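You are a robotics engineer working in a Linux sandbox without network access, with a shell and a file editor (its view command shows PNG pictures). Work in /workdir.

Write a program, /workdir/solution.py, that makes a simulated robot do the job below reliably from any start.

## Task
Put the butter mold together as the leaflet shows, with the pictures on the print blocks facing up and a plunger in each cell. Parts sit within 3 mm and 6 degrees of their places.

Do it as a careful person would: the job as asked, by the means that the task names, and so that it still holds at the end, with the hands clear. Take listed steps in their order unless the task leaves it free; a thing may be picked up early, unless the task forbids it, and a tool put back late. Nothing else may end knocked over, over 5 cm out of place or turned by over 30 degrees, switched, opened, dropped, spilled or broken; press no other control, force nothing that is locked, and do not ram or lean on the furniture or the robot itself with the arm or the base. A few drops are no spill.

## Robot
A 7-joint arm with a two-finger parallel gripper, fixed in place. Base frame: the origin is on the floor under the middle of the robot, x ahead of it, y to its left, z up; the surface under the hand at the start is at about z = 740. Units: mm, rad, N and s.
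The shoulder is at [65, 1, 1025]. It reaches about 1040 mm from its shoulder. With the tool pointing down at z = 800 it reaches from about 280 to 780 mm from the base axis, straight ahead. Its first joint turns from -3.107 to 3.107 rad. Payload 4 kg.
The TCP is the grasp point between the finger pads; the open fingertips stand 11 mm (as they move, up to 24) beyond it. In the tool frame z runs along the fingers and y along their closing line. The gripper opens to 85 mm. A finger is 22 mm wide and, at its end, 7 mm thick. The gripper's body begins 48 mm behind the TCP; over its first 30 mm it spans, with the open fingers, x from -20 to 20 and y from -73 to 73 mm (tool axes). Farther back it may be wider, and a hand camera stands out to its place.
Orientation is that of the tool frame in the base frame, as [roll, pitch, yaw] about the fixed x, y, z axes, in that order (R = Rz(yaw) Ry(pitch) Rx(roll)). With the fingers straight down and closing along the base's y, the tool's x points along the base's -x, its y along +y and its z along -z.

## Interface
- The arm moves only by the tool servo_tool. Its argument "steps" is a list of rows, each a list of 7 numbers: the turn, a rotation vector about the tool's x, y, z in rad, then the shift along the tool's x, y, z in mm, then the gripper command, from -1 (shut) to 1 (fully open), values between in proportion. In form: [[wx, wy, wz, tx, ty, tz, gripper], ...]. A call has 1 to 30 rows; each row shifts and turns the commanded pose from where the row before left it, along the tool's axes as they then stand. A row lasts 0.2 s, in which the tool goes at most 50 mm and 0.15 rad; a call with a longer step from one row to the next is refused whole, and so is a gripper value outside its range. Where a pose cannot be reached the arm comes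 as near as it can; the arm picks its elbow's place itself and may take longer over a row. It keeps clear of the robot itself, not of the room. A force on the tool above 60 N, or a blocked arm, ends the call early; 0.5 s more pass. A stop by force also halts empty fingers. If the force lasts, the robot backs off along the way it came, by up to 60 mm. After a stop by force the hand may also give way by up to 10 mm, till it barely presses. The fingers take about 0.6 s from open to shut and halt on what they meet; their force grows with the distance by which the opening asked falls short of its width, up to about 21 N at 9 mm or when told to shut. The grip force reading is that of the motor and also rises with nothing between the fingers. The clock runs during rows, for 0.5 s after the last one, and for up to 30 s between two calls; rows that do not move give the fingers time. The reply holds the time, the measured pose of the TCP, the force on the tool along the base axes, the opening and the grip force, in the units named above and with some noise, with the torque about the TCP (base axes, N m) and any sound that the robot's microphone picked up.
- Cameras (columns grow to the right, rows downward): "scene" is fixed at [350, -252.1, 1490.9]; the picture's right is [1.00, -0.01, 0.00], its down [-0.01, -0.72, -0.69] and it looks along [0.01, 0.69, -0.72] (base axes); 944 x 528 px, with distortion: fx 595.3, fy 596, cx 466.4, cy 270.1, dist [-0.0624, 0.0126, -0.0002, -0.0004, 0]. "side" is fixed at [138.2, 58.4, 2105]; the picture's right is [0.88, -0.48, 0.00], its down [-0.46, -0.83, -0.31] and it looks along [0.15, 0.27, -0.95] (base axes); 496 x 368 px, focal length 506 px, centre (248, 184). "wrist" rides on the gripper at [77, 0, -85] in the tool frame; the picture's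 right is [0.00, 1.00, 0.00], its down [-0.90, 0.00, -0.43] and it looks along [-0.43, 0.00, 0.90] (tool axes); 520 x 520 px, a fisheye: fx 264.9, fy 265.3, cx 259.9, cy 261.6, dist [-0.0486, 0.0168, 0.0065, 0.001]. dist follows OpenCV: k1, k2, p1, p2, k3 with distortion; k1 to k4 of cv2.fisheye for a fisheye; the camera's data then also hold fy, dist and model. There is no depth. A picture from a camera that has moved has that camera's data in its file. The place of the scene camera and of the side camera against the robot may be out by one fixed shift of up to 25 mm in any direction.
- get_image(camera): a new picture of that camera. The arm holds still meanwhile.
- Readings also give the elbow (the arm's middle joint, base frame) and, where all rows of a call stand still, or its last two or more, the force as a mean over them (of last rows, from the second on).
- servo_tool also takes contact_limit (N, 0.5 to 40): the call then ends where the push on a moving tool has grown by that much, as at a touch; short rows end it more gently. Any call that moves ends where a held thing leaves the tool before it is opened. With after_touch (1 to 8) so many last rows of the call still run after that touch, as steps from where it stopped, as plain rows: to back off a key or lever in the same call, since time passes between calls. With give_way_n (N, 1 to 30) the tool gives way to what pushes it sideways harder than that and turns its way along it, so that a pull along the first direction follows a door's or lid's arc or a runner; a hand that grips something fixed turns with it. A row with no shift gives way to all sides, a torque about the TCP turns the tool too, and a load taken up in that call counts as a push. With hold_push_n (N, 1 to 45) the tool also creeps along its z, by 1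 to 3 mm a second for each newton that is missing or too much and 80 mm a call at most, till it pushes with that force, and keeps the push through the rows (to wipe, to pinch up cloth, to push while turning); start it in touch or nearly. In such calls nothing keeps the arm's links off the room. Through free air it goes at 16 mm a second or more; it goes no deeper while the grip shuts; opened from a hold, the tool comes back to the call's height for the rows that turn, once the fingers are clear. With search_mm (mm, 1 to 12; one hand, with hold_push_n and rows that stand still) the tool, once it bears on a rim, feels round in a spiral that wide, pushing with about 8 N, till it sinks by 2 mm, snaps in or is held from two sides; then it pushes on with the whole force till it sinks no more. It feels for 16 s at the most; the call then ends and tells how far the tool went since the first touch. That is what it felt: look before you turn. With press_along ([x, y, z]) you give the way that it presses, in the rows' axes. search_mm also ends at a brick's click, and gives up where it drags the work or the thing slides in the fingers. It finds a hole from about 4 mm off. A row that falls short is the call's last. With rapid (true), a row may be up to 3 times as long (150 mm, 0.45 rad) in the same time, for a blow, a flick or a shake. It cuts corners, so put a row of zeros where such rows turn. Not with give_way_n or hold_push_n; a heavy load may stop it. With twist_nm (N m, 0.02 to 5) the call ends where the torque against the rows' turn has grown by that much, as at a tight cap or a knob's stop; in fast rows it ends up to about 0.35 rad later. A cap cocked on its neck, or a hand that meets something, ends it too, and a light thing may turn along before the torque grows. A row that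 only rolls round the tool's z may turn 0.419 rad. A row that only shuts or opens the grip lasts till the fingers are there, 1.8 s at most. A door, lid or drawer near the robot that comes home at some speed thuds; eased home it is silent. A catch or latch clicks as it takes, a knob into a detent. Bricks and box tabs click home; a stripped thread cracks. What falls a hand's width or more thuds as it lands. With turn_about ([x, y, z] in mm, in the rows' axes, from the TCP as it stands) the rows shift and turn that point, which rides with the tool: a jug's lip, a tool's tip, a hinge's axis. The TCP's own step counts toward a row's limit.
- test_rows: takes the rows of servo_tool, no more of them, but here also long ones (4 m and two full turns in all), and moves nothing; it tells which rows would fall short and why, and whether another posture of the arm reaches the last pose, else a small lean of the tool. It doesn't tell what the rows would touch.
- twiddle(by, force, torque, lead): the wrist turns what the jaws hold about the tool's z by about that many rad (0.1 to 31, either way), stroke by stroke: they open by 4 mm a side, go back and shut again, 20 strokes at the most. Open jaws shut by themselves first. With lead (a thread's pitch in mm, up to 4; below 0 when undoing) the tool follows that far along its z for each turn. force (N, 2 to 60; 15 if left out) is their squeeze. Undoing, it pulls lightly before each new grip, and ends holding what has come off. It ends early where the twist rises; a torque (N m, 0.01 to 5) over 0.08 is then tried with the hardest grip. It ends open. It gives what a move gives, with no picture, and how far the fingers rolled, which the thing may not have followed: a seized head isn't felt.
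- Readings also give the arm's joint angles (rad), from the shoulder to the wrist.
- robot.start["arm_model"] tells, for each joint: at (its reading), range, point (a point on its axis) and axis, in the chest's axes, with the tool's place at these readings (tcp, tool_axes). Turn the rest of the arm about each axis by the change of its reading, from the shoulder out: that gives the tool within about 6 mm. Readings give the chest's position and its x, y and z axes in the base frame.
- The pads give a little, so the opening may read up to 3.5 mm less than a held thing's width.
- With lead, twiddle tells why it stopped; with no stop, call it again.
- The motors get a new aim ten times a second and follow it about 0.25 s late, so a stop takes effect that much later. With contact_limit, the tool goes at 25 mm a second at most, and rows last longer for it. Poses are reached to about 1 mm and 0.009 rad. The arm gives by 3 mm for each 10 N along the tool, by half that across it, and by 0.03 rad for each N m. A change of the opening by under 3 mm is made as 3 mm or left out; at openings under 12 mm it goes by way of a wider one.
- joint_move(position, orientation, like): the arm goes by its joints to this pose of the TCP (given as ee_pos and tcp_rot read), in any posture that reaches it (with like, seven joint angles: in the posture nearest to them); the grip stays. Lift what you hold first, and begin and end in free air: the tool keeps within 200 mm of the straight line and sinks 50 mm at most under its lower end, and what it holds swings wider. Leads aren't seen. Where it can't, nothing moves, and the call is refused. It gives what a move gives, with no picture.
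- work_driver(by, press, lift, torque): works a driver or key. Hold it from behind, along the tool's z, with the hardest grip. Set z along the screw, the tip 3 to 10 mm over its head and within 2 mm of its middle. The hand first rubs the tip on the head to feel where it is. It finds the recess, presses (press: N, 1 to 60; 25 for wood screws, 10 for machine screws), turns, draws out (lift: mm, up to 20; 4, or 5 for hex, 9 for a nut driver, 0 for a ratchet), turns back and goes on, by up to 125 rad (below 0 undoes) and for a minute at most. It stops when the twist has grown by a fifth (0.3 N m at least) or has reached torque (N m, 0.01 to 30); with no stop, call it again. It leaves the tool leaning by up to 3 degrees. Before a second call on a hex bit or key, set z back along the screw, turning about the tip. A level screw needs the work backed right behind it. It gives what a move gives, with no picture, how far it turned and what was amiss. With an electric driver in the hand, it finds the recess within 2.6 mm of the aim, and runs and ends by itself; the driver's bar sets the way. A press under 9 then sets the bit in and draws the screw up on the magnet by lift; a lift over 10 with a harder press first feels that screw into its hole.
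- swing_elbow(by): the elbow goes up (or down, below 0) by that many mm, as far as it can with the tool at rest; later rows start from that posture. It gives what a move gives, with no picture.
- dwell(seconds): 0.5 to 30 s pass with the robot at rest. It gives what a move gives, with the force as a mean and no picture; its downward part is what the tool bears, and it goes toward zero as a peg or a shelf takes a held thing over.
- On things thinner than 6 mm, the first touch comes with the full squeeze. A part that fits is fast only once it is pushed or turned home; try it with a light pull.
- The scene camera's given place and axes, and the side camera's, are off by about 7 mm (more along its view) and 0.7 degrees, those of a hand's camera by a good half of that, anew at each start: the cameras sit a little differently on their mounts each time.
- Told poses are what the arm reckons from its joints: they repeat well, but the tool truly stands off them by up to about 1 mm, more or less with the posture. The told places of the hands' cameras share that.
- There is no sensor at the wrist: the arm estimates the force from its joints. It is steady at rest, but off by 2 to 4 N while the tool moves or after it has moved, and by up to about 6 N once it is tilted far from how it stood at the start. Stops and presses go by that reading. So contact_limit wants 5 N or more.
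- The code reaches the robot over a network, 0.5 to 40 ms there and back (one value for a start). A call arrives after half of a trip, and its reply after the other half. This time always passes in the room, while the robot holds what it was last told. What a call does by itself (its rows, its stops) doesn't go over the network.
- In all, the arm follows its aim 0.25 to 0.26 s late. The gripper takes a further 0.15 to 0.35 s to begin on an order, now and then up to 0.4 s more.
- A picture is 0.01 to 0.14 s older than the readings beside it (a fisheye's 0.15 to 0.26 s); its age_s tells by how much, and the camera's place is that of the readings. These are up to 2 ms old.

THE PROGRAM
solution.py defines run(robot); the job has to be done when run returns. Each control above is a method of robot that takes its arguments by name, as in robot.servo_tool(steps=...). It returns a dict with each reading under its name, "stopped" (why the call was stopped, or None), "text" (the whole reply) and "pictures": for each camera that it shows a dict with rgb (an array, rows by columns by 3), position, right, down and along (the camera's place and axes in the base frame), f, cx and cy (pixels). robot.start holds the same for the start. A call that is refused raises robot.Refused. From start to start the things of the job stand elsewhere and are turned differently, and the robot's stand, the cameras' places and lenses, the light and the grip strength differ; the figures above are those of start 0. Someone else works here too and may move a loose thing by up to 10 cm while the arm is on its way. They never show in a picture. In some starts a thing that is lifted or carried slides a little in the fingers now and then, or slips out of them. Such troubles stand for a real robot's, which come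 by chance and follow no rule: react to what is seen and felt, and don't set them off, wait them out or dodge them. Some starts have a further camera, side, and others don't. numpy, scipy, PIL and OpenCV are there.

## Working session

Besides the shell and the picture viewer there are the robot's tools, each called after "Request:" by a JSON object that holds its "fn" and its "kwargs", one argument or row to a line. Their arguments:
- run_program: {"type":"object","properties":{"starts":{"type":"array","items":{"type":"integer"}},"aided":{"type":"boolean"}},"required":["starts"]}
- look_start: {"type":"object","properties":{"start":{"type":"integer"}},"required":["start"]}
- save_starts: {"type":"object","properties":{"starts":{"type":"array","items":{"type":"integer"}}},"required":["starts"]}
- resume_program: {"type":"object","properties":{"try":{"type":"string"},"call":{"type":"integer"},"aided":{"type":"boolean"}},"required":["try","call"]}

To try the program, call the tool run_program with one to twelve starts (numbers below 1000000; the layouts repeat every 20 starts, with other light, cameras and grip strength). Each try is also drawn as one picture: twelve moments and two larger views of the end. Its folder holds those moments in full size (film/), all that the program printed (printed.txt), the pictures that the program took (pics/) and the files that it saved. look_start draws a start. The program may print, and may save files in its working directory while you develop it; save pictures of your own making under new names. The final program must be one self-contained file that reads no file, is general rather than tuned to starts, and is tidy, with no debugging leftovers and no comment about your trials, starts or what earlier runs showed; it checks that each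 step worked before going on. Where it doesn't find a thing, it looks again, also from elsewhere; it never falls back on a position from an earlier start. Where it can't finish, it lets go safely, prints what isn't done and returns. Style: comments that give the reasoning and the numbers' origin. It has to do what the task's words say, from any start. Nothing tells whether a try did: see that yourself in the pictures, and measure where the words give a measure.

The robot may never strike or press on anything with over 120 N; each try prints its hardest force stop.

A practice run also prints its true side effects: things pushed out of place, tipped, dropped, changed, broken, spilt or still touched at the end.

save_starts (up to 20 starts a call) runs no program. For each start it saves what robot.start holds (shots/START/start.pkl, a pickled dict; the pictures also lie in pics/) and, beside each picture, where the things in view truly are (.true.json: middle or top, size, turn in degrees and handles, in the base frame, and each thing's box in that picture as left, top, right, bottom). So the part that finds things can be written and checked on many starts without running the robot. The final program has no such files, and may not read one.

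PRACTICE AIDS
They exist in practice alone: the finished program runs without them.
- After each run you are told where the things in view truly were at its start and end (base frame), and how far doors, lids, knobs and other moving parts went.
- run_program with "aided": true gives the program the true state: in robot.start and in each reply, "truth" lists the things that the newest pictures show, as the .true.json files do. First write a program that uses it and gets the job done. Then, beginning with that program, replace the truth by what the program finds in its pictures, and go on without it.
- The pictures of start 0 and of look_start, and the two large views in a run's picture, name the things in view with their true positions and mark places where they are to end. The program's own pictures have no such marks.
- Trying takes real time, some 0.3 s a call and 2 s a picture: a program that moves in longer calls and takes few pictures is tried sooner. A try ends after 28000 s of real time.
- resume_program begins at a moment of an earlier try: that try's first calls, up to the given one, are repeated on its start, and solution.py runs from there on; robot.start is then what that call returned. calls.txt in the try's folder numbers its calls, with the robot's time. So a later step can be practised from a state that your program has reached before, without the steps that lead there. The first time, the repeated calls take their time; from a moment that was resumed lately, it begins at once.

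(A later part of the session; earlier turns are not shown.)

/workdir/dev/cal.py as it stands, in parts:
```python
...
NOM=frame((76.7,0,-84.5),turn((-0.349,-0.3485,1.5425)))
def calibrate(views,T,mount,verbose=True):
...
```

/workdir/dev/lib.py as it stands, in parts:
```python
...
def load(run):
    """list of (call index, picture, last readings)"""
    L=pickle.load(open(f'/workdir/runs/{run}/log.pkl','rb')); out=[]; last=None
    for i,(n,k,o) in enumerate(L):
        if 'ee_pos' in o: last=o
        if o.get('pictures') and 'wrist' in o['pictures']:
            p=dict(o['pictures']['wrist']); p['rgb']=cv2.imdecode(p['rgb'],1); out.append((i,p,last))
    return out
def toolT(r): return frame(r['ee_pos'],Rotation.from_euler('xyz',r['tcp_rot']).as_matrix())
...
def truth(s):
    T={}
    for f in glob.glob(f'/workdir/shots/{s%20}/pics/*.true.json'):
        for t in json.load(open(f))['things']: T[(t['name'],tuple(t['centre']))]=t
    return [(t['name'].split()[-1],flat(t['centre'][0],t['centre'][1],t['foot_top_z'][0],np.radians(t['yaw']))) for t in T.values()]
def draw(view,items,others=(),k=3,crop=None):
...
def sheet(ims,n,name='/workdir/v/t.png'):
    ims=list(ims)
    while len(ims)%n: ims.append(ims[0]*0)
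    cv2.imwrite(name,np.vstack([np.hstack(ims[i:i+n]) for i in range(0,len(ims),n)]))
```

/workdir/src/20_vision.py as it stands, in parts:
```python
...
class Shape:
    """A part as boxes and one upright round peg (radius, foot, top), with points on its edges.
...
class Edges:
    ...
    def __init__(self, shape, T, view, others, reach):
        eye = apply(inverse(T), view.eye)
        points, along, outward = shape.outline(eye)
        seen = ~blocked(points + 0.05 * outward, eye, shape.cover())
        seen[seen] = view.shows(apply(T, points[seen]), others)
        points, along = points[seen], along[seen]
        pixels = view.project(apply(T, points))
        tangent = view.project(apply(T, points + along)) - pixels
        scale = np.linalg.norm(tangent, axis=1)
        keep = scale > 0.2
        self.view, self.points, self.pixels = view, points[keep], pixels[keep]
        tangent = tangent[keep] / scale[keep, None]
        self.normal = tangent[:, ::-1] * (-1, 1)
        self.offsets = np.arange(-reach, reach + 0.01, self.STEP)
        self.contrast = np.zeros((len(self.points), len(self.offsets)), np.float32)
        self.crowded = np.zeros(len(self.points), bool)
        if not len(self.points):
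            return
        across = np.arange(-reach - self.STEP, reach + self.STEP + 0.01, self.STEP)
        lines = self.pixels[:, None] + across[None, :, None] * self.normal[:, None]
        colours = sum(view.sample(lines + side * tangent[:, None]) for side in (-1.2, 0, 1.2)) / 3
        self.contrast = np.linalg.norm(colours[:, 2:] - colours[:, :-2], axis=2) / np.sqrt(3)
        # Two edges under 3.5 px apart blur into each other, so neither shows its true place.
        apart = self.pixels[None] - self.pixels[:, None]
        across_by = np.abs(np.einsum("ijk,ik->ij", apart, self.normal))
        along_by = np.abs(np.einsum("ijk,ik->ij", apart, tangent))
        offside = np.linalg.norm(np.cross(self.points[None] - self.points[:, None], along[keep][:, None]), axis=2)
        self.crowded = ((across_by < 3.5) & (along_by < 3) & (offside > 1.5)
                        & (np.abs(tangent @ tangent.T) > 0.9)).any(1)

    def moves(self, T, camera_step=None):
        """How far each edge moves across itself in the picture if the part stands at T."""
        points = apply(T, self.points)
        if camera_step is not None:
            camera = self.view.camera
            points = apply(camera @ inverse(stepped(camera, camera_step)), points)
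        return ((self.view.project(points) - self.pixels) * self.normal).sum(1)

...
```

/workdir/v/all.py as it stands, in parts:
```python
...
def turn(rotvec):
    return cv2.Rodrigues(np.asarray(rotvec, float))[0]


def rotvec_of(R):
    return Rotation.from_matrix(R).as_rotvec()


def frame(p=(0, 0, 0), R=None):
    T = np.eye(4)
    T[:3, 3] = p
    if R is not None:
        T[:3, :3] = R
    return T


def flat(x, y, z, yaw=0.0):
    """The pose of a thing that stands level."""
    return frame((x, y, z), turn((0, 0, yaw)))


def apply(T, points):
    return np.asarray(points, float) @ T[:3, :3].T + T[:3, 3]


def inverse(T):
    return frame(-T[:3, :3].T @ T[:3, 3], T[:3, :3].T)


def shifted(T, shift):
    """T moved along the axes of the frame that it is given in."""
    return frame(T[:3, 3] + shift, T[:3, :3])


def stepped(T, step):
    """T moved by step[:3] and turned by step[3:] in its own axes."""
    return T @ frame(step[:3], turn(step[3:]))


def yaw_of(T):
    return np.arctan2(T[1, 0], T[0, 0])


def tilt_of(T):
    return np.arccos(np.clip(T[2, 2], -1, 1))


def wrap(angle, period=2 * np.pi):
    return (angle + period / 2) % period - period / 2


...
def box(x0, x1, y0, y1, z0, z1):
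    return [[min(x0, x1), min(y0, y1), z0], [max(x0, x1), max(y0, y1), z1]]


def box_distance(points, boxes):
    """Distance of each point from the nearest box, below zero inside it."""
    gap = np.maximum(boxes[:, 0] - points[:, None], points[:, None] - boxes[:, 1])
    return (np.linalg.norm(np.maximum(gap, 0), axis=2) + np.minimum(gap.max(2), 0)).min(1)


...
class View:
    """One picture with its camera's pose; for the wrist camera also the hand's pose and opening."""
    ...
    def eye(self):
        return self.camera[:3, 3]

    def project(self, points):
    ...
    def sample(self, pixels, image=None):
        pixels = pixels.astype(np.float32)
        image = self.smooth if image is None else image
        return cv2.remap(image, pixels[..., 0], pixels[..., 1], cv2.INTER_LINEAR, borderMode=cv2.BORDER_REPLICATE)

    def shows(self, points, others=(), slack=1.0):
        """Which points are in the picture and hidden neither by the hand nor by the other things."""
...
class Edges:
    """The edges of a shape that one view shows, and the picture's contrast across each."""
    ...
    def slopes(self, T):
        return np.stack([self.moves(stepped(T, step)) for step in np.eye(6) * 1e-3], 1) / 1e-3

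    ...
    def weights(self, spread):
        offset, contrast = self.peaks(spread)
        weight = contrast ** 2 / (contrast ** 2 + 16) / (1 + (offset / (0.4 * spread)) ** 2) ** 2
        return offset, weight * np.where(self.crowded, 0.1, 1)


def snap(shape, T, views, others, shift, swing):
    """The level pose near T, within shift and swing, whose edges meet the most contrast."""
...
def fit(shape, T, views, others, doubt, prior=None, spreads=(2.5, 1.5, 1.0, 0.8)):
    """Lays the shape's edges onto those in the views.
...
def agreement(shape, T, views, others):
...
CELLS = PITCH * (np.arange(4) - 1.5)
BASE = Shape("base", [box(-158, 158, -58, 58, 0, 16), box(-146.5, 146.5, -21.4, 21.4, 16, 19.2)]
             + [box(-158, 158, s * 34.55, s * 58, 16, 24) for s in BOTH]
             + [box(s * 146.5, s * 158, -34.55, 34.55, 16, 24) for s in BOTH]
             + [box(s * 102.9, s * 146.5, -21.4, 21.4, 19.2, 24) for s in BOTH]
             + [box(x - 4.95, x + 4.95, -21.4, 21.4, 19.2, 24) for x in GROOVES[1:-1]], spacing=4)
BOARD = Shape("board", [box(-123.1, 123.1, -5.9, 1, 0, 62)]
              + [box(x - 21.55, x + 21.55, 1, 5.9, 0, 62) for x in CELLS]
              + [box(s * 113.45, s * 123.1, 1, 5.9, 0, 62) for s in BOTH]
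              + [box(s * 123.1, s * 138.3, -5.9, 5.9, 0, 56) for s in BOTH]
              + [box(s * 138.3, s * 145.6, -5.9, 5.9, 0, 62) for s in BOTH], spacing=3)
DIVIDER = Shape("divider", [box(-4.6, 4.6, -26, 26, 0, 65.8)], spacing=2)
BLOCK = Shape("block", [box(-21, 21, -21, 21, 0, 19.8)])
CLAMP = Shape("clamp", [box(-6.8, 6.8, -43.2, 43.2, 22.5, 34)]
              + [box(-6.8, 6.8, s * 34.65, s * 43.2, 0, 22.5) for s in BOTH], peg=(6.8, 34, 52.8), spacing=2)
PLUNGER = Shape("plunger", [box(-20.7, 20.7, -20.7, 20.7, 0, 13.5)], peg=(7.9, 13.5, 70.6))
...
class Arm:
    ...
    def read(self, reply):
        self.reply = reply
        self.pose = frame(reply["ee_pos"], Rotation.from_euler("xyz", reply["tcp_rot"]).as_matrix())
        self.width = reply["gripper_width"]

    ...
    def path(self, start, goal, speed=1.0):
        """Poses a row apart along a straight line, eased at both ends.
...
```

View /workdir/v/t.png

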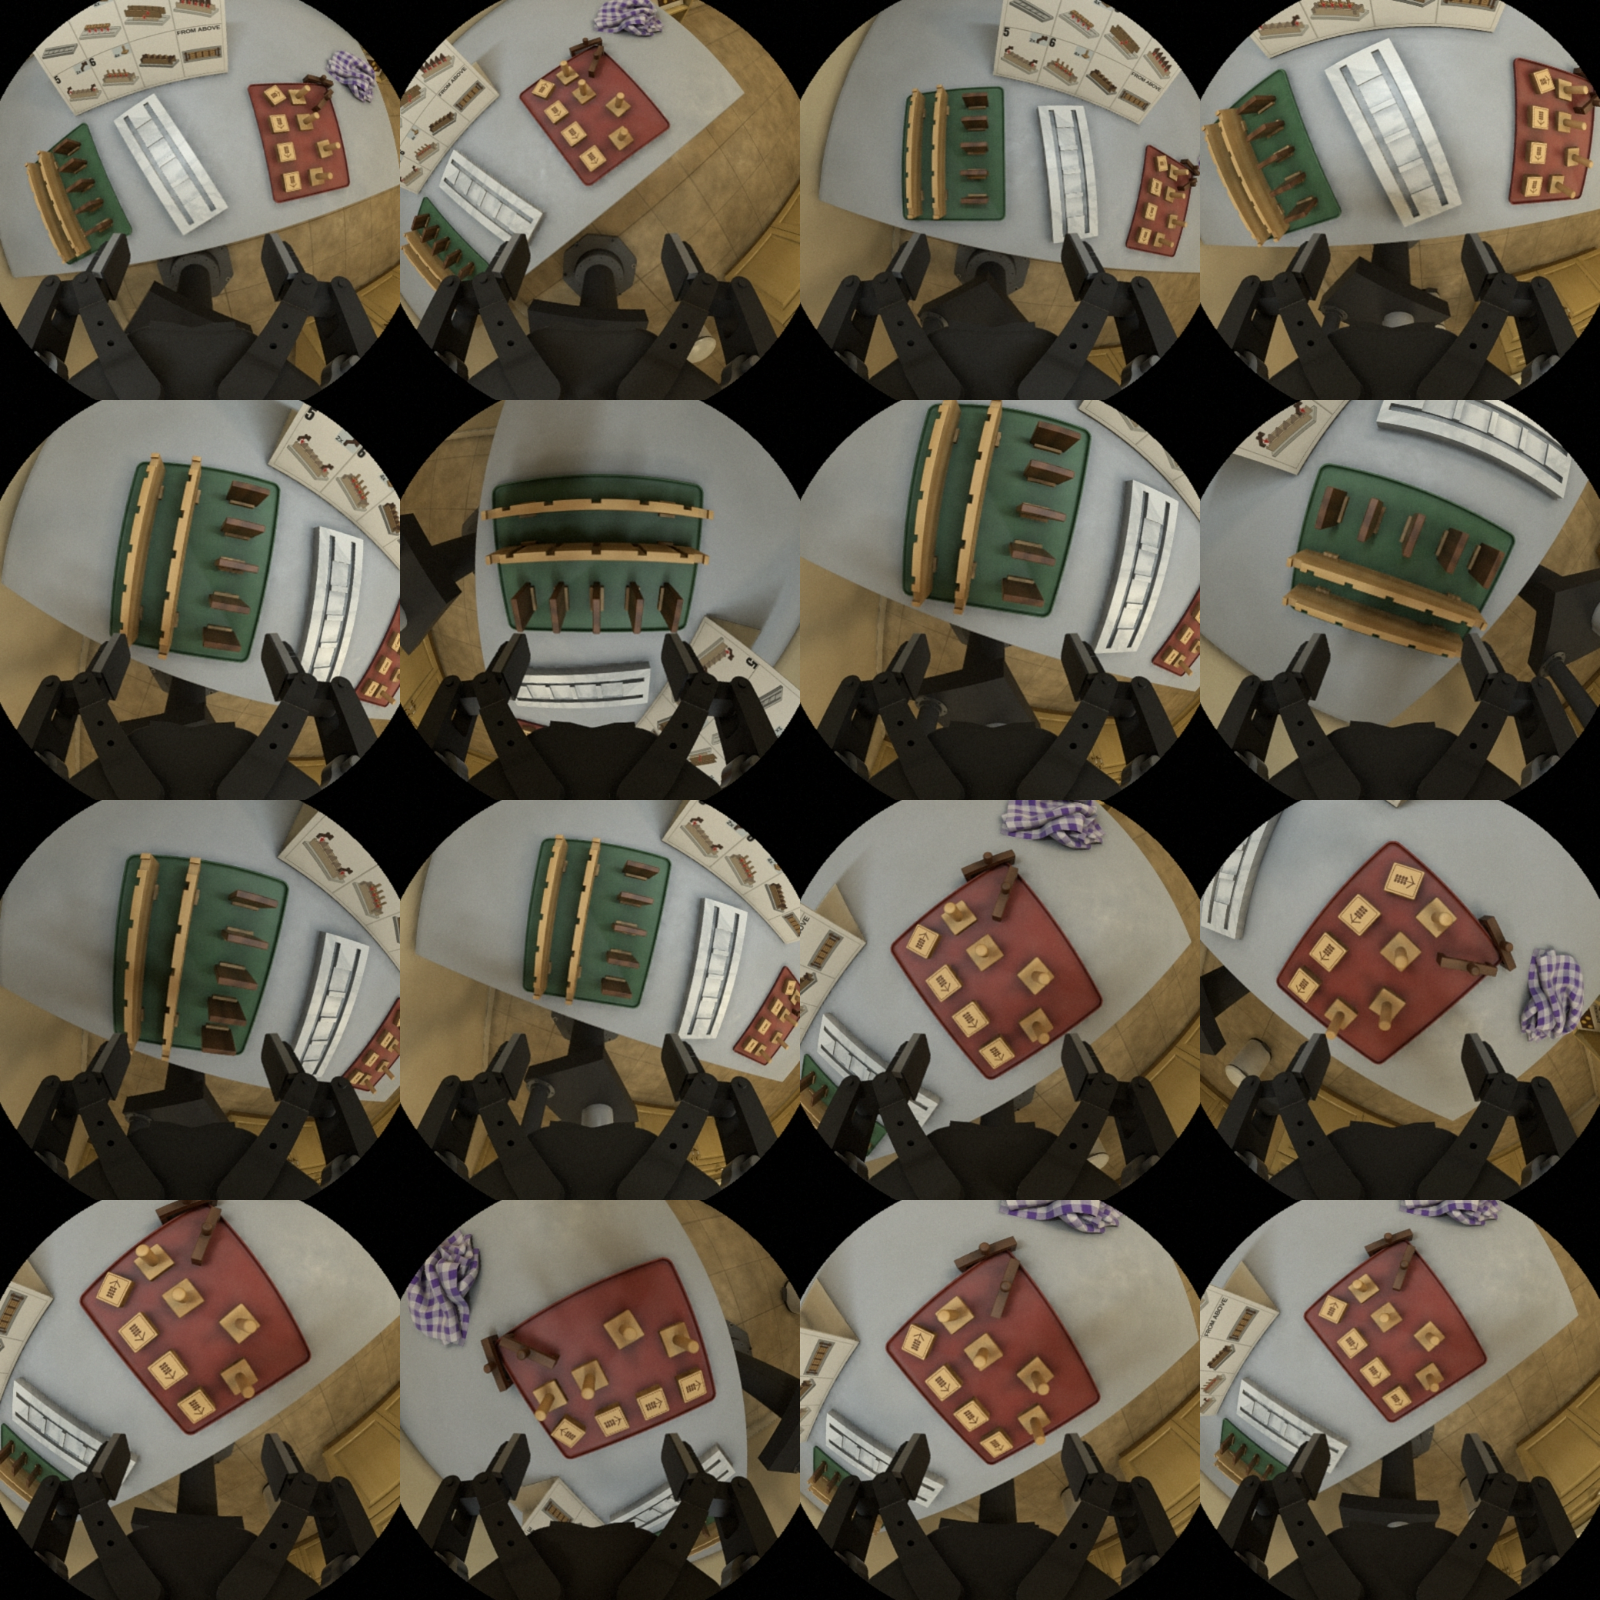

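```bash
cd /workdir && export OMP_NUM_THREADS=1 OPENBLAS_NUM_THREADS=1 && cat >> dev/lib.py <<'E'
S={s.name:s for s in (BASE,BOARD,DIVIDER,BLOCK,CLAMP,PLUNGER)}
def survey(s):
    return [os.path.basename(d) for d in glob.glob(f'/workdir/runs/00[67]_start{s}')][0]
E
cat > v/a.py <<'E'
exec(open('/workdir/dev/cal.py').read().split("if __name__")[0])
out={}; rows={}
for s in range(20):
    P=load(survey(s)); tr=truth(s); T0=[T for n,T in tr if n=='base'][0]
    views=[View(p,toolT(r)@NOM,toolT(r),r['gripper_width']) for i,p,r in P]
    vs=views[4:12]; A=[];b=[]
    for v in vs:
        T=snap(BASE,T0,[v],(),8,0.02); A.append(np.c_[np.eye(2),-v.tool[:2,:2]]); b.append(T[:2,3])
    x=np.linalg.lstsq(np.vstack(A),np.concatenate(b),rcond=None)[0]
    T=T0.copy(); T[:2,3]=x[:2]; mount=shifted(NOM,[x[2],x[3],0])
    T,mount=calibrate(vs,T,mount,False)
    print(s,T[:3,3]-T0[:3,3],mount[:3,3]-NOM[:3,3],1000*rotvec_of(mount[:3,:3]@NOM[:3,:3].T),round(agreement(BASE,T,vs,()),2))
    out[s]=(T,mount)
    for v in views: v.camera=v.tool@mount
    things=[(S[n],T) for n,T in tr]
    def col(pts,vv,oth=()):
        c=[]
        for v in vv:
            ok=v.shows(pts,oth)
            if ok.any(): c.append(v.sample(v.project(pts[ok])[None])[0])
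        return np.concatenate(c)
    ring=np.array([(x,y,0) for x in np.linspace(-180,180,13) for y in (-85,85)])
    tab=np.median(col(apply(T,ring),views[1:4]),0)
    R={'tableabs':tab[None]}
    R['table']=col(apply(T,ring),views[1:4])/tab
    R['marble']=col(apply(T,[(x,y,24) for x in range(-140,140,20) for y in (-46,46)]),views[1:4])/tab
    loc=dict(block=[(x,y,20) for x in (-13,13) for y in (-13,13)],plunger=[(x,y,13.5) for x in (-15,15) for y in (-15,15)],board=[(x,-2,62) for x in CELLS],divider=[(0,y,66) for y in (-15,0,15)],clamp=[(0,y,34) for y in (-35,-20,20,35)])
    for n,l in loc.items():
        R[n]=np.concatenate([col(apply(T,l),views[12:],[t for t in things if t[1] is not T]) for sh,T in things if sh.name==n])/tab
    R['red']=np.concatenate([col(apply(T,[(x,y,0) for x in (-28,28) for y in (-28,28)]),views[18:],things) for sh,T in things[1:3]])/tab
    R['green']=np.concatenate([col(apply(T,[(0,40,0),(27,0,0)]),views[12:18],things) for sh,T in things if sh.name=='divider'])/tab
    for k,c in R.items(): rows.setdefault(k,[]).append(np.median(c,0))
pickle.dump(out,open('v/cal.pkl','wb'))
for k,c in rows.items():
    c=np.array(c); f=np.c_[c[:,1],np.log(c[:,0]/c[:,1]),np.log(c[:,1]/c[:,2])]
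    print('%-9s'%k,'G',np.percentile(f[:,0],[0,50,100]),'R/G',np.percentile(f[:,1],[0,50,100]),'G/B',np.percentile(f[:,2],[0,50,100]))
E
time python3 v/a.py
```

```text
0 [ 0.42 -0.37 -1.34] [ 1.27  2.77 -0.76] [-0.79  4.91  6.14] 0.99
1 [ 0.37 -1.04 -0.19] [-6.1   3.86  4.66] [-1.35  7.1  -3.3 ] 0.99
2 [ 0.21  1.16 -0.98] [4.01 0.21 2.46] [ 2.37  2.78 -3.69] 0.98
3 [-0.01  0.37 -0.33] [ 1.14 -0.27  1.14] [ 3.23 -5.42  3.65] 0.99
4 [ 0.3   0.01 -0.51] [-2.89  0.61  6.74] [ 0.37 -7.34 -4.07] 0.98
5 [ 0.04  0.52 -1.04] [-0.11  2.92 -0.41] [ 0.77  5.69 -4.2 ] 0.99
6 [-0.23  0.86 -0.5 ] [ 0.    2.82 -2.68] [-3.7   4.83 -2.77] 0.99
7 [-0.16  0.1   1.22] [-1.83 -0.03 -3.96] [  2.62 -11.66   2.75] 0.99
8 [ 0.64 -0.37  0.54] [-3.67 -2.11  2.31] [-4.05  4.86  2.78] 0.99
9 [-2.24  2.36 -0.67] [-6.69  3.01  4.53] [ 7.05 -0.05 -1.11] 0.49
10 [ 0.35  0.08 -0.37] [-4.27 -3.41 -0.23] [ 2.51 -7.77  1.68] 0.99
11 [0.27 0.21 0.3 ] [-2.11 -2.58  0.83] [-3.76  8.31 -1.93] 0.99
12 [0.31 0.23 0.11] [-1.76  2.93 -4.41] [ 3.91 -5.2   8.59] 0.99
13 [ 0.91  0.15 -1.19] [-2.26  2.55 -2.28] [-0.74 -8.22 -1.62] 0.99
14 [-0.59  0.1   0.53] [ 1.91 -3.09 -0.82] [-2.91 -1.85  1.25] 0.99
15 [-0.13  0.55 -0.91] [ 5.13  2.43 -4.49] [-5.55  0.77 -0.43] 0.64
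16 [-0.37  0.29 -0.83] [-4.17 -3.32  3.83] [-9.23  5.39 -7.51] 0.99
17 [-0.98  0.36  1.1 ] [-4.92 -2.85  4.55] [ -2.73   0.83 -10.06] 0.87
18 [ 0.38 -0.17 -0.2 ] [ 1.37 -1.21  0.72] [-2.69 -1.2   1.35] 0.99
19 [1.22 3.09 0.56] [ 1.45 -3.46 -3.82] [ 5.8  -1.14 -9.82] 0.48
tableabs  G [118.8  159.7  201.33] R/G [-0.09  0.02  0.08] G/B [-0.02  0.04  0.12]
table     G [1. 1. 1.] R/G [-0.  0.  0.] G/B [0. 0. 0.]
marble    G [1.26 1.31 1.41] R/G [-0.01  0.01  0.02] G/B [-0.    0.02  0.04]
block     G [1.03 1.09 1.2 ] R/G [0.13 0.2  0.21] G/B [0.34 0.37 0.4 ]
plunger   G [0.78 0.83 0.93] R/G [0.23 0.24 0.28] G/B [0.39 0.43 0.5 ]
board     G [0.86 0.93 1.01] R/G [0.19 0.21 0.24] G/B [0.33 0.37 0.42]
divider   G [0.44 0.49 0.53] R/G [0.25 0.28 0.31] G/B [0.19 0.25 0.35]
clamp     G [0.4  0.46 0.52] R/G [0.28 0.3  0.36] G/B [0.24 0.3  0.38]
red       G [0.38 0.41 0.46] R/G [0.56 0.62 0.66] G/B [0.08 0.11 0.15]
green     G [0.45 0.5  0.56] R/G [-0.24 -0.21 -0.19] G/B [0.2  0.23 0.26]
real	1m58.758s
user	1m51.238s
sys	0m1.532s
```

```bash
cd /workdir && export OMP_NUM_THREADS=1 OPENBLAS_NUM_THREADS=1 && cat > src/00_head.py <<'E'
import itertools

import cv2
import numpy as np
from scipy.optimize import least_squares
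from scipy.spatial import cKDTree
from scipy.spatial.transform import Rotation
E
python3 - <<'E'
s=open('src/20_vision.py').read()
a=s.index("        apart = self.pixels[None]"); b=s.index("    def moves(")
s=s[:a]+'''        i, j = cKDTree(self.pixels).query_pairs(4.5, output_type="ndarray").T
        offside = np.linalg.norm(np.cross(self.points[j] - self.points[i], along[keep][i]), axis=1)
        close = ((np.abs(((self.pixels[j] - self.pixels[i]) * self.normal[i]).sum(1)) < 3.5) & (offside > 1.5)
                 & (np.abs((tangent[i] * tangent[j]).sum(1)) > 0.9))
        self.crowded[i[close]] = self.crowded[j[close]] = True

'''+s[b:]
open('src/20_vision.py','w').write(s)
E
cat > src/22_search.py <<'E'


# ---------------------------------------------------------------- searching

# A colour is told by three logarithms, taken against the table's colour so that exposure and
# colour cast drop out: green, red over green, green over blue. These are the ranges of each stuff.
STUFFS = {
    "marble": ((0.12, 2.0), (-0.06, 0.06), (-0.06, 0.08)),
    "paper": ((-0.30, 0.5), (0.02, 0.12), (0.10, 0.26)),
    "light wood": ((-0.65, 0.4), (0.10, 0.33), (0.30, 0.70)),
    "dark wood": ((-1.80, -0.6), (0.19, 0.41), (0.14, 0.48)),
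    "red tray": ((-1.80, -0.5), (0.50, 1.20), (-0.10, 0.30)),
    "green tray": ((-1.60, -0.3), (-0.60, -0.12), (0.10, 0.50)),
}


def likeness(colours, stuff, table_colour):
    """From 1 for colours inside the stuff's ranges to 0 for those well outside."""
    r, g, b = np.moveaxis(np.log(np.maximum(colours, 4) / table_colour), -1, 0)
    like = 1
    for value, (low, high), fade in zip((g, r - g, g - b), STUFFS[stuff], (0.15, 0.05, 0.07)):
        like = like * np.clip(1 + np.minimum(value - low, high - value) / fade, 0, 1)
    return like


def edge_field(image, faint):
    """Edges as complex numbers: twice their direction, and a size that levels off at 1 above faint."""
    slope = cv2.Sobel(image, cv2.CV_32F, 1, 0) / 8 + 1j * cv2.Sobel(image, cv2.CV_32F, 0, 1) / 8
    field = (np.atleast_3d(slope) ** 2).mean(2)
    return field / (np.abs(field) + faint ** 2)


class Map:
    """The views laid out flat at one height and averaged. Only what lies at that height stays sharp."""

    def __init__(self, views, centre, half, step, stuff, table_colour):
        self.step = step
        count = 4 * int(half / step / 2)
        line = (np.arange(count) - count // 2) * step
        self.points = np.dstack([*np.meshgrid(line, line), np.zeros((count, count))]) + centre
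        self.edges, self.like, self.weight = 0, 0, 0
        for view in views:
            coarse = self.points[2::4, 2::4].reshape(-1, 3)
            # Near and steep sights count most: they are sharper, and less is hidden in them.
            way = view.eye - coarse
            weight = view.shows(coarse) * (300 * way[:, 2] / (way ** 2).sum(1)) ** 3
            weight = cv2.erode(weight.reshape(count // 4, -1).astype(np.float32), np.ones((3, 3)))
            weight = cv2.resize(weight, (count, count))
            colours = view.sample(view.project(self.points))
            self.edges = self.edges + weight * edge_field(colours, 1.5 * step)
            self.like = self.like + weight * likeness(colours, stuff, table_colour)
            self.weight = self.weight + weight
        self.edges, self.like = self.edges / (self.weight + 0.01), self.like / (self.weight + 0.01)

    def matches(self, shape, level, yaws, most):
        """The poses at which the shape's cut at this level best fits the map's edges and colour."""
        count = int((np.hypot(*shape.half) + 10) / self.step)
        line = np.arange(-count, count + 1) * self.step
        grid = np.dstack([*np.meshgrid(line, line), np.full((len(line), len(line)), level - 0.5)]).reshape(-1, 3)
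        cut = shape.boxes[(shape.boxes[:, 0, 2] < level - 0.5) & (shape.boxes[:, 1, 2] > level - 0.5)]
        cut = cut + [[-0.01, -0.01, -99], [0.01, 0.01, 99]]
        best, best_yaw = np.full(self.like.shape, -1.0), np.zeros(self.like.shape)
        for yaw in yaws:
            gap = box_distance(grid @ turn((0, 0, yaw)), cut).reshape(len(line), -1).astype(np.float32)
            inside = np.clip(1 - gap / self.step, 0, 1) * (gap < self.step)
            inside = cv2.GaussianBlur((gap < 0.1).astype(np.float32), (0, 0), 0.8)
            ring = ((gap > 2) & (gap < 9)).astype(np.float32)
            colour = cv2.filter2D(self.like.astype(np.float32), -1, inside / inside.sum() - 0.6 * ring / ring.sum())
            back = np.exp(-2j * yaw)
            outline = (edge_field(inside, 0.2) * back).real.astype(np.float32)
            edges = cv2.filter2D((self.edges * back).real.astype(np.float32), -1, outline / np.abs(outline).sum())
            score = np.sqrt(np.maximum(colour, 0) * np.maximum(edges, 0))
            best_yaw[score > best] = yaw
            best = np.maximum(best, score)
        rows, columns = np.nonzero((best == cv2.dilate(best, np.ones((9, 9)))) & (best > 0.15))
        order = np.argsort(-best[rows, columns])[:most]
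        return [(best[i, j], flat(*(self.points[i, j] - (0, 0, level)), best_yaw[i, j]))
                for i, j in zip(rows[order], columns[order])]
E
sed -i '/inside = np.clip(1 - gap/d' src/22_search.py
cat >> src/25_parts.py <<'E'
E
cat > v/a.py <<'E'
exec(open('/workdir/dev/cal.py').read().split("if __name__")[0])
import time
ims=[]
FOOT=Shape('foot',[box(-215,215,0,14,0,1)],spacing=50)
for s in range(20):
    P=load(survey(s)); tr=truth(s); T0=[T for n,T in tr if n=='base'][0]
    views=[View(p,toolT(r)@NOM,toolT(r),r['gripper_width']) for i,p,r in P[1:4]]
    t=time.time()
    c=views[0].tool[:3,3].copy(); az=np.arctan2(c[1],c[0]-60); c=np.array([60+560*np.cos(az),560*np.sin(az),740])
    ring=c+np.array([(x,y,0) for x in np.linspace(-200,200,21) for y in np.linspace(-200,200,21)])
    col=np.concatenate([v.sample(v.project(ring[v.shows(ring)])[None])[0] for v in views])
    grey=col[np.ptp(np.log(col+4),axis=1)<0.25]; tab=np.median(grey,0)
    m=Map(views,c+(0,0,24),450,3,'marble',tab); r=m.matches(BASE,24,np.radians(np.arange(0,180,3)),3)
    d=inverse(T0)@r[0][1]
    m=Map(views,c,600,3,'paper',tab); l=m.matches(FOOT,0.9,az-np.pi/2+np.radians(np.arange(-50,50,2)),3)
    print(s,tab,np.median(col,0),[round(x[0],2) for x in r],d[:2,3],round(np.degrees(wrap(yaw_of(d),np.pi)),1),'leaf',[round(x[0],2) for x in l],l[0][1][:2,3],round(np.degrees(yaw_of(l[0][1]))),round(time.time()-t,1))
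    if s%3==0 or s==5:
        im=cv2.cvtColor((m.like*255).astype(np.uint8),cv2.COLOR_GRAY2BGR)
        q=(apply(l[0][1],[(-215,0,0),(215,0,0)])[:,:2]-m.points[0,0,:2])/3
        cv2.line(im,*[tuple(np.rint(x).astype(int)) for x in q],(0,0,255),1); ims.append(im)
sheet(ims,4)
E
time python3 v/a.py
```

```text
0 [189.92 186.27 173.72] [184.42 179.07 168.5 ] [np.float64(0.67), np.float64(0.44), np.float64(0.4)] [-1.75 -0.38] 2.0 leaf [np.float64(0.4), np.float64(0.27), np.float64(0.25)] [429.26 585.59] -42 5.0
1 [166.9  159.65 147.86] [164.96 157.89 145.67] [np.float64(0.72), np.float64(0.37), np.float64(0.31)] [-5.36  2.97] 0.0 leaf [np.float64(0.43), np.float64(0.31), np.float64(0.23)] [534.93 564.04] -45 3.6
2 [167.89 164.24 151.37] [165.62 161.41 148.56] [np.float64(0.72), np.float64(0.4), np.float64(0.38)] [-1.22 -3.67] 0.0 leaf [np.float64(0.41), np.float64(0.26), np.float64(0.19)] [505.46 568.45] -48 3.4
3 [163.69 158.67 148.38] [159.52 153.24 142.92] [np.float64(0.67), np.float64(0.46), np.float64(0.42)] [ 2.89 -0.22] -2.0 leaf [np.float64(0.48), np.float64(0.35), np.float64(0.27)] [552.75 541.93] -46 4.4
4 [151.96 144.57 138.83] [149.68 142.62 137.36] [np.float64(0.72), np.float64(0.4), np.float64(0.31)] [-0.33  4.75] 0.0 leaf [np.float64(0.39), np.float64(0.34), np.float64(0.3)] [673.75  22.33] -92 4.0
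5 [204.82 205.72 189.79] [196.55 200.08 188.08] [np.float64(0.65), np.float64(0.34), np.float64(0.33)] [2.29 3.24] 1.0 leaf [np.float64(0.31), np.float64(0.28), np.float64(0.28)] [ 658.07 -101.33] -95 4.0
6 [158.72 159.47 151.61] [155.48 155.87 148.06] [np.float64(0.7), np.float64(0.46), np.float64(0.4)] [3.8  4.72] 0.0 leaf [np.float64(0.45), np.float64(0.36), np.float64(0.26)] [594.52 490.53] -47 3.4
7 [169.92 178.71 178.67] [164.87 172.69 172.66] [np.float64(0.66), np.float64(0.42), np.float64(0.31)] [-7.79 -0.06] -1.0 leaf [np.float64(0.49), np.float64(0.34), np.float64(0.23)] [494.19 603.74] -44 4.2
8 [220.44 215.3  208.6 ] [214.97 209.62 204.56] [np.float64(0.69), np.float64(0.43), np.float64(0.34)] [2.48 0.2 ] 0.0 leaf [np.float64(0.43), np.float64(0.26), np.float64(0.24)] [447.62 578.9 ] -45 4.4
9 [178.95 169.37 159.42] [176.47 166.02 154.26] [np.float64(0.68), np.float64(0.37), np.float64(0.37)] [ 4.39 -7.73] -1.0 leaf [np.float64(0.47), np.float64(0.33), np.float64(0.28)] [437.66 594.49] -44 4.3
10 [183.53 168.01 151.13] [186.36 167.66 143.15] [np.float64(0.68), np.float64(0.43), np.float64(0.38)] [3.64 6.69] -1.0 leaf [np.float64(0.46), np.float64(0.4), np.float64(0.32)] [661.56  25.13] -92 4.3
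11 [156.55 158.3  152.11] [153.37 155.   148.89] [np.float64(0.7), np.float64(0.4), np.float64(0.33)] [-0.19 -1.12] 1.0 leaf [np.float64(0.39), np.float64(0.23), np.float64(0.21)] [623.51 390.98] -43 4.7
12 [177.72 167.93 159.2 ] [176.98 165.94 154.57] [np.float64(0.63), np.float64(0.42), np.float64(0.42)] [-6.12  2.12] 2.0 leaf [np.float64(0.44), np.float64(0.33), np.float64(0.33)] [674.25 -61.69] -89 5.5
13 [169.72 183.1  178.19] [165.06 177.97 174.57] [np.float64(0.69), np.float64(0.32), np.float64(0.28)] [-3.41  8.23] 0.0 leaf [np.float64(0.31), np.float64(0.18), np.float64(0.18)] [531.41 466.23] -44 4.9
14 [175.8  166.01 149.73] [170.85 160.63 143.5 ] [np.float64(0.71), np.float64(0.4), np.float64(0.3)] [0.44 0.98] 0.0 leaf [np.float64(0.45), np.float64(0.33), np.float64(0.21)] [502.27 584.96] -49 5.5
15 [180.55 191.74 186.27] [176.85 188.74 184.57] [np.float64(0.63), np.float64(0.42), np.float64(0.42)] [ 1.19 -3.95] 0.0 leaf [np.float64(0.29), np.float64(0.26), np.float64(0.25)] [660.26  86.76] -90 5.5
16 [163.63 158.95 153.08] [159.26 154.98 149.48] [np.float64(0.66), np.float64(0.4), np.float64(0.35)] [-0.91 -1.65] 1.0 leaf [np.float64(0.44), np.float64(0.29), np.float64(0.2)] [698.32 462.75] -44 5.5
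17 [167.52 163.94 152.52] [164.17 160.09 148.63] [np.float64(0.71), np.float64(0.4), np.float64(0.38)] [-2.84 -5.72] -1.0 leaf [np.float64(0.45), np.float64(0.21), np.float64(0.2)] [537.44 563.35] -42 5.8
18 [173.96 168.97 158.21] [167.88 163.16 153.81] [np.float64(0.66), np.float64(0.45), np.float64(0.38)] [ 0.55 -1.43] -1.0 leaf [np.float64(0.37), np.float64(0.31), np.float64(0.2)] [546.61 473.36] -40 6.3
19 [127.66 124.15 120.94] [124.06 120.44 118.37] [np.float64(0.61), np.float64(0.42), np.float64(0.28)] [-0.5   5.97] 1.0 leaf [np.float64(0.45), np.float64(0.3), np.float64(0.27)] [517.23 492.08] -47 5.9
real	1m40.625s
user	1m38.397s
sys	0m0.709s
```

View /workdir/v/t.png

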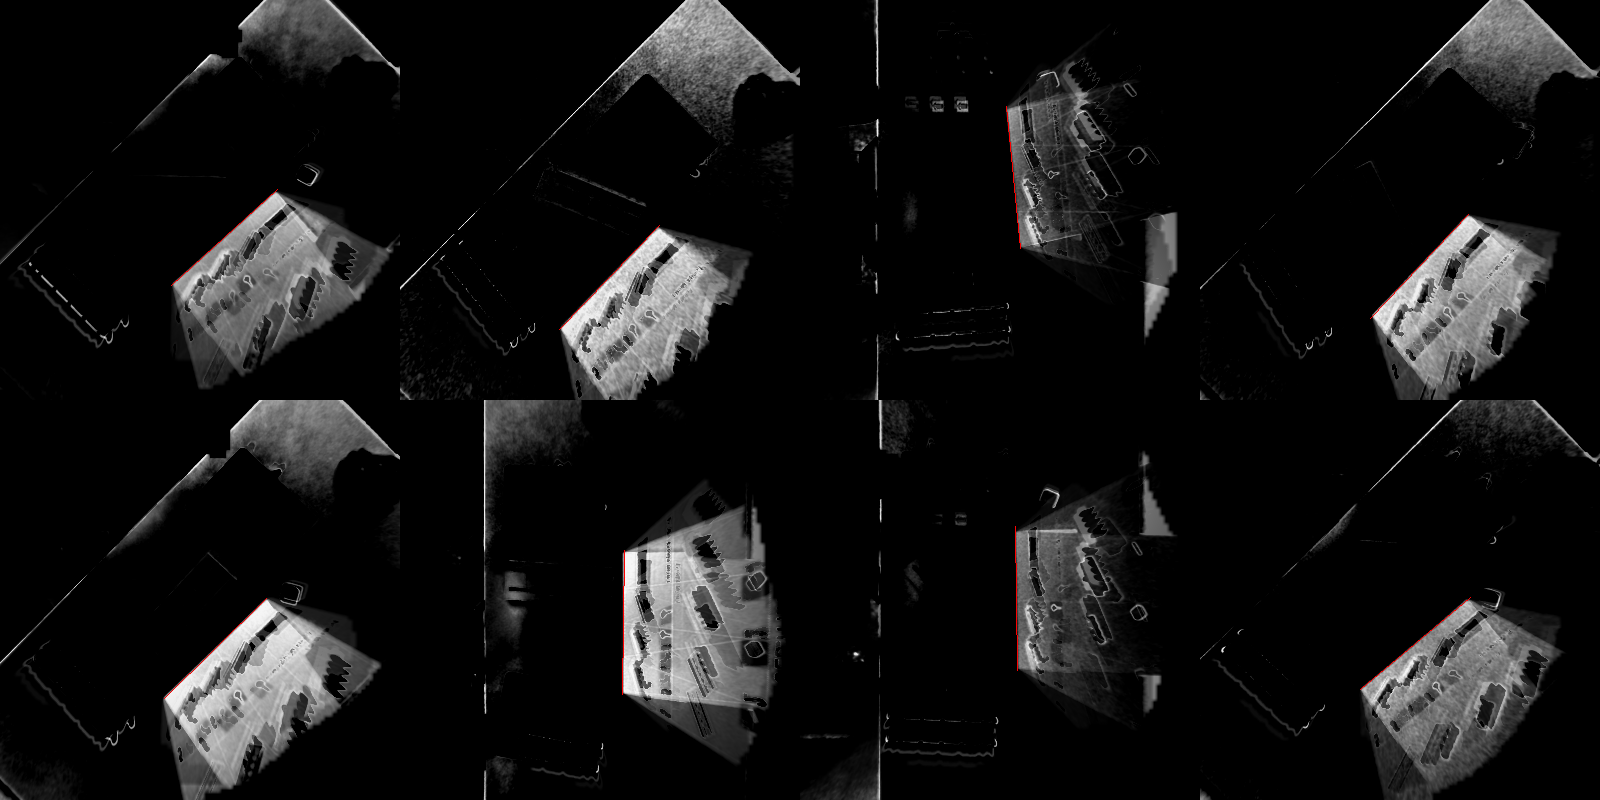

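```bash
cd /workdir && export OMP_NUM_THREADS=1 OPENBLAS_NUM_THREADS=1 && cat > src/23_calib.py <<'E'


# ---------------------------------------------------------------- the wrist camera's mount

# The mount as the task gives it; the true one is off by some 4 mm and 0.007 rad at each start.
MOUNT = frame((76.7, 0, -84.5), turn((-0.349, -0.3485, 1.5425)))
MOUNT_DOUBT = np.array([4, 4, 4, 0.007, 0.007, 0.007])


def calibrate(shape, T, views):
    """The camera's mount and the pose of a level thing, from views of it with the hand at various turns."""
    # Each view is first fitted by itself, so that no edge is taken for its neighbour.
    corners = np.array(list(itertools.product(*shape.boxes[0].T)))
    seen = []
    for view in views:
        own = snap(shape, T, [view], (), 14, 0.04)
        own = fit(shape, own, [view], (), (6, 6, 6, 0.015, 0.015, 0.02), spreads=(4, 3, 2, 1.5, 1))[0]
        seen.append(view.project(apply(own, corners)))

    def poses(x):
        for view in views:
            view.camera = view.tool @ stepped(MOUNT, x[4:])
        return stepped(T, (*x[:3], 0, 0, x[3]))

    def misses(x):
        points = apply(poses(x), corners)
        return np.concatenate([(view.project(points) - pixels).ravel() for view, pixels in zip(views, seen)]
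                              + [x[4:] / MOUNT_DOUBT])

    x = least_squares(misses, np.zeros(10), loss="cauchy", x_scale=np.r_[4, 4, 4, 0.01, MOUNT_DOUBT]).x
    for spread in (2.5, 1.5, 1.0, 0.8):
        H = np.diag(np.r_[np.full(4, 1e-6), MOUNT_DOUBT ** -2.0])
        g, pose = -H @ x, poses(x)
        for view in views:
            edges = Edges(shape, pose, view, (), int(2.5 * spread) + 1)
            if len(edges.points):
                offset, weight = edges.weights(spread)
                J = np.column_stack([edges.slopes(pose)[:, [0, 1, 2, 5]]]
                                    + [edges.moves(pose, step) / 1e-3 for step in np.eye(6) * 1e-3])
                H += J.T @ (J * weight[:, None])
                g += J.T @ (offset * weight)
        x = x + np.linalg.solve(H, g)
    return stepped(MOUNT, x[4:]), poses(x)
E
cat > v/a.py <<'E'
exec(open('/workdir/dev/lib.py').read())
import time
out={}
FOOT=Shape('foot',[box(-215,215,0,30,0,1)],spacing=50)
SHEET=Shape('sheet',[box(-215,215,0,1,0,308)],spacing=8)
for s in range(int(sys.argv[1]),20,2):
    P=load(survey(s)); tr=truth(s); T0=[T for n,T in tr if n=='base'][0]
    views=[View(p,toolT(r)@MOUNT,toolT(r),r['gripper_width']) for i,p,r in P]
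    t=time.time()
    mount,T=calibrate(BASE,stepped(T0,(4,-5,0,0,0,0.02)),views[4:11])
    t=time.time()-t
    for v in views: v.camera=v.tool@mount
    c=T[:3,3]; az=np.arctan2(c[1],c[0]-60)
    ring=c+np.array([(x,y,0) for x in np.linspace(-200,200,21) for y in np.linspace(-200,200,21)])
    col=np.concatenate([v.sample(v.project(ring[v.shows(ring)])[None])[0] for v in views[1:4]])
    grey=col[np.ptp(np.log(col+4),axis=1)<0.25]; tab=np.median(grey,0)
    m=Map(views[1:4],c,500,3,'paper',tab); l=m.matches(FOOT,0.9,az-np.pi/2+np.radians(np.arange(-50,50,2)),3)
    L=shifted(l[0][1],(0,0,0.9))@frame(R=turn((-0.51,0,0))); L1,q=fit(SHEET,L,views[1:5],(),(8,5,5,.05,.02,.03),spreads=(6,4,3,2,1.5,1))
    pts=apply(L1,[(x,0,z) for x in np.linspace(-200,200,21) for z in (6,12,100,120)])
    col=np.log(np.concatenate([v.sample(v.project(pts[v.shows(pts)])[None])[0] for v in views[1:4]])/tab); col=np.median(col,0)
    print(s,round(t,1),T[:3,3]-T0[:3,3],mount[:3,3]-MOUNT[:3,3],round(agreement(BASE,T,views[4:11],()),2),np.array([x[0] for x in l]),L1[:3,3]-L[:3,3],round(tilt_of(L1),3),round(q,2),np.array([col[1],col[0]-col[1],col[1]-col[2]]))
    out[s]=(T,mount,tab,L1)
    if s in(0,5,10,15): cv2.imwrite(f'v/l{s}.png',draw(views[1],[(SHEET,L1)],k=2)[:520])
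pickle.dump(out,open(f'v/cal{sys.argv[1]}.pkl','wb'))
E
python3 v/a.py 0 > v/o0 & python3 v/a.py 1 > v/o1; wait; cat v/o0 v/o1; python3 -c "
import cv2,numpy as np
I=[cv2.imread(f'v/l{s}.png') for s in (0,5,10,15)]
cv2.imwrite('v/t.png',np.vstack([np.hstack(I[:2]),np.hstack(I[2:])]))"
```

```text
0 1.3 [ 0.39 -0.39 -1.27] [ 1.08  2.81 -0.88] 0.99 [0.44 0.3  0.26] [-3.86  1.03 -0.54] 0.529 0.82 [0.03 0.05 0.08]
2 1.4 [ 0.22  1.13 -0.79] [3.92 0.23 2.24] 0.98 [0.39 0.2  0.19] [-4.44 -2.14  4.21] 0.551 0.8 [0.03 0.05 0.08]
4 1.5 [ 0.3   0.36 -0.77] [-2.64  0.75  7.45] 0.99 [0.48 0.27 0.27] [-4.11  2.25 -0.65] 0.543 0.77 [0.07 0.04 0.09]
6 1.5 [-0.24  0.86 -0.45] [-0.05  2.82 -2.73] 0.99 [0.44 0.23 0.22] [ 0.09 -0.64 -1.33] 0.525 0.81 [0.04 0.06 0.09]
8 1.6 [ 0.66 -0.37  0.6 ] [-3.69 -1.93  2.25] 0.99 [0.44 0.34 0.27] [-0.85 -2.55  1.99] 0.519 0.9 [0.05 0.05 0.09]
10 1.4 [ 0.36  0.07 -0.3 ] [-4.23 -3.35 -0.29] 0.99 [0.51 0.26 0.25] [-2.03  0.52  1.64] 0.511 0.82 [0.06 0.06 0.1 ]
12 1.6 [0.34 0.23 0.02] [-1.75  2.84 -4.28] 1.0 [0.48 0.3  0.3 ] [-4.11  3.41  1.97] 0.548 0.74 [0.07 0.05 0.08]
14 1.4 [-0.58  0.11  0.54] [ 1.92 -2.97 -0.83] 0.99 [0.42 0.2  0.19] [-2.51 -0.6   0.72] 0.532 0.93 [0.03 0.05 0.09]
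16 1.4 [-0.35  0.28 -0.61] [-4.27 -3.06  3.63] 0.99 [0.43 0.32 0.28] [ 1.6  -1.73 -0.1 ] 0.535 0.95 [0.04 0.06 0.1 ]
18 1.2 [ 0.39 -0.17 -0.16] [ 1.43 -1.06  0.71] 0.99 [0.45 0.25 0.24] [-2.88  1.19 -1.76] 0.538 0.79 [0.04 0.05 0.09]
1 1.4 [ 0.42 -1.09  0.14] [-6.15  3.81  4.39] 0.99 [0.39 0.18 0.18] [-1.75 -1.66  1.13] 0.563 0.67 [0.04 0.05 0.09]
3 1.4 [-0.01  0.35 -0.24] [ 1.06 -0.19  1.04] 0.99 [0.46 0.26 0.24] [-2.69 -0.73  2.19] 0.553 0.91 [0.08 0.05 0.1 ]
5 1.5 [ 0.05  0.54 -1.19] [-0.06  2.9  -0.23] 0.99 [0.47 0.35 0.29] [-2.67 -3.92  0.47] 0.532 0.88 [0.09 0.06 0.08]
7 1.4 [-0.15  0.06  1.38] [-1.94  0.28 -4.14] 0.99 [0.46 0.22 0.21] [-3.37  0.69  1.89] 0.523 0.9 [0.05 0.05 0.09]
9 1.5 [-2.18  1.95 -3.04] [-6.88  3.8   8.42] 0.57 [0.43 0.26 0.24] [-3.55 -3.22  4.6 ] 0.541 0.62 [0.04 0.05 0.09]
11 1.5 [0.29 0.22 0.21] [-2.07 -2.54  1.01] 0.99 [0.42 0.22 0.22] [ 2.05 -3.41 -3.29] 0.512 0.71 [0.02 0.05 0.08]
13 1.3 [ 0.95  0.13 -1.06] [-2.16  2.7  -2.35] 0.99 [0.38 0.19 0.18] [-3.27 -0.73  0.79] 0.517 0.87 [0.   0.04 0.07]
15 1.3 [ 0.17  0.07 -1.23] [ 5.59  4.   -7.27] 0.98 [0.51 0.28 0.27] [-2.95 -0.87  0.22] 0.511 0.82 [0.1  0.05 0.09]
17 1.5 [-0.25 -0.1  -2.25] [-4.84 -2.9   8.67] 0.95 [0.37 0.18 0.18] [-0.62 -3.88  2.44] 0.557 0.79 [0.02 0.05 0.07]
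19 1.2 [-0.68  0.09 -0.53] [ 3.2  -6.14 -8.27] 0.99 [0.47 0.33 0.28] [ 0.02 -0.64  0.47] 0.516 0.75 [0.08 0.06 0.11]
```

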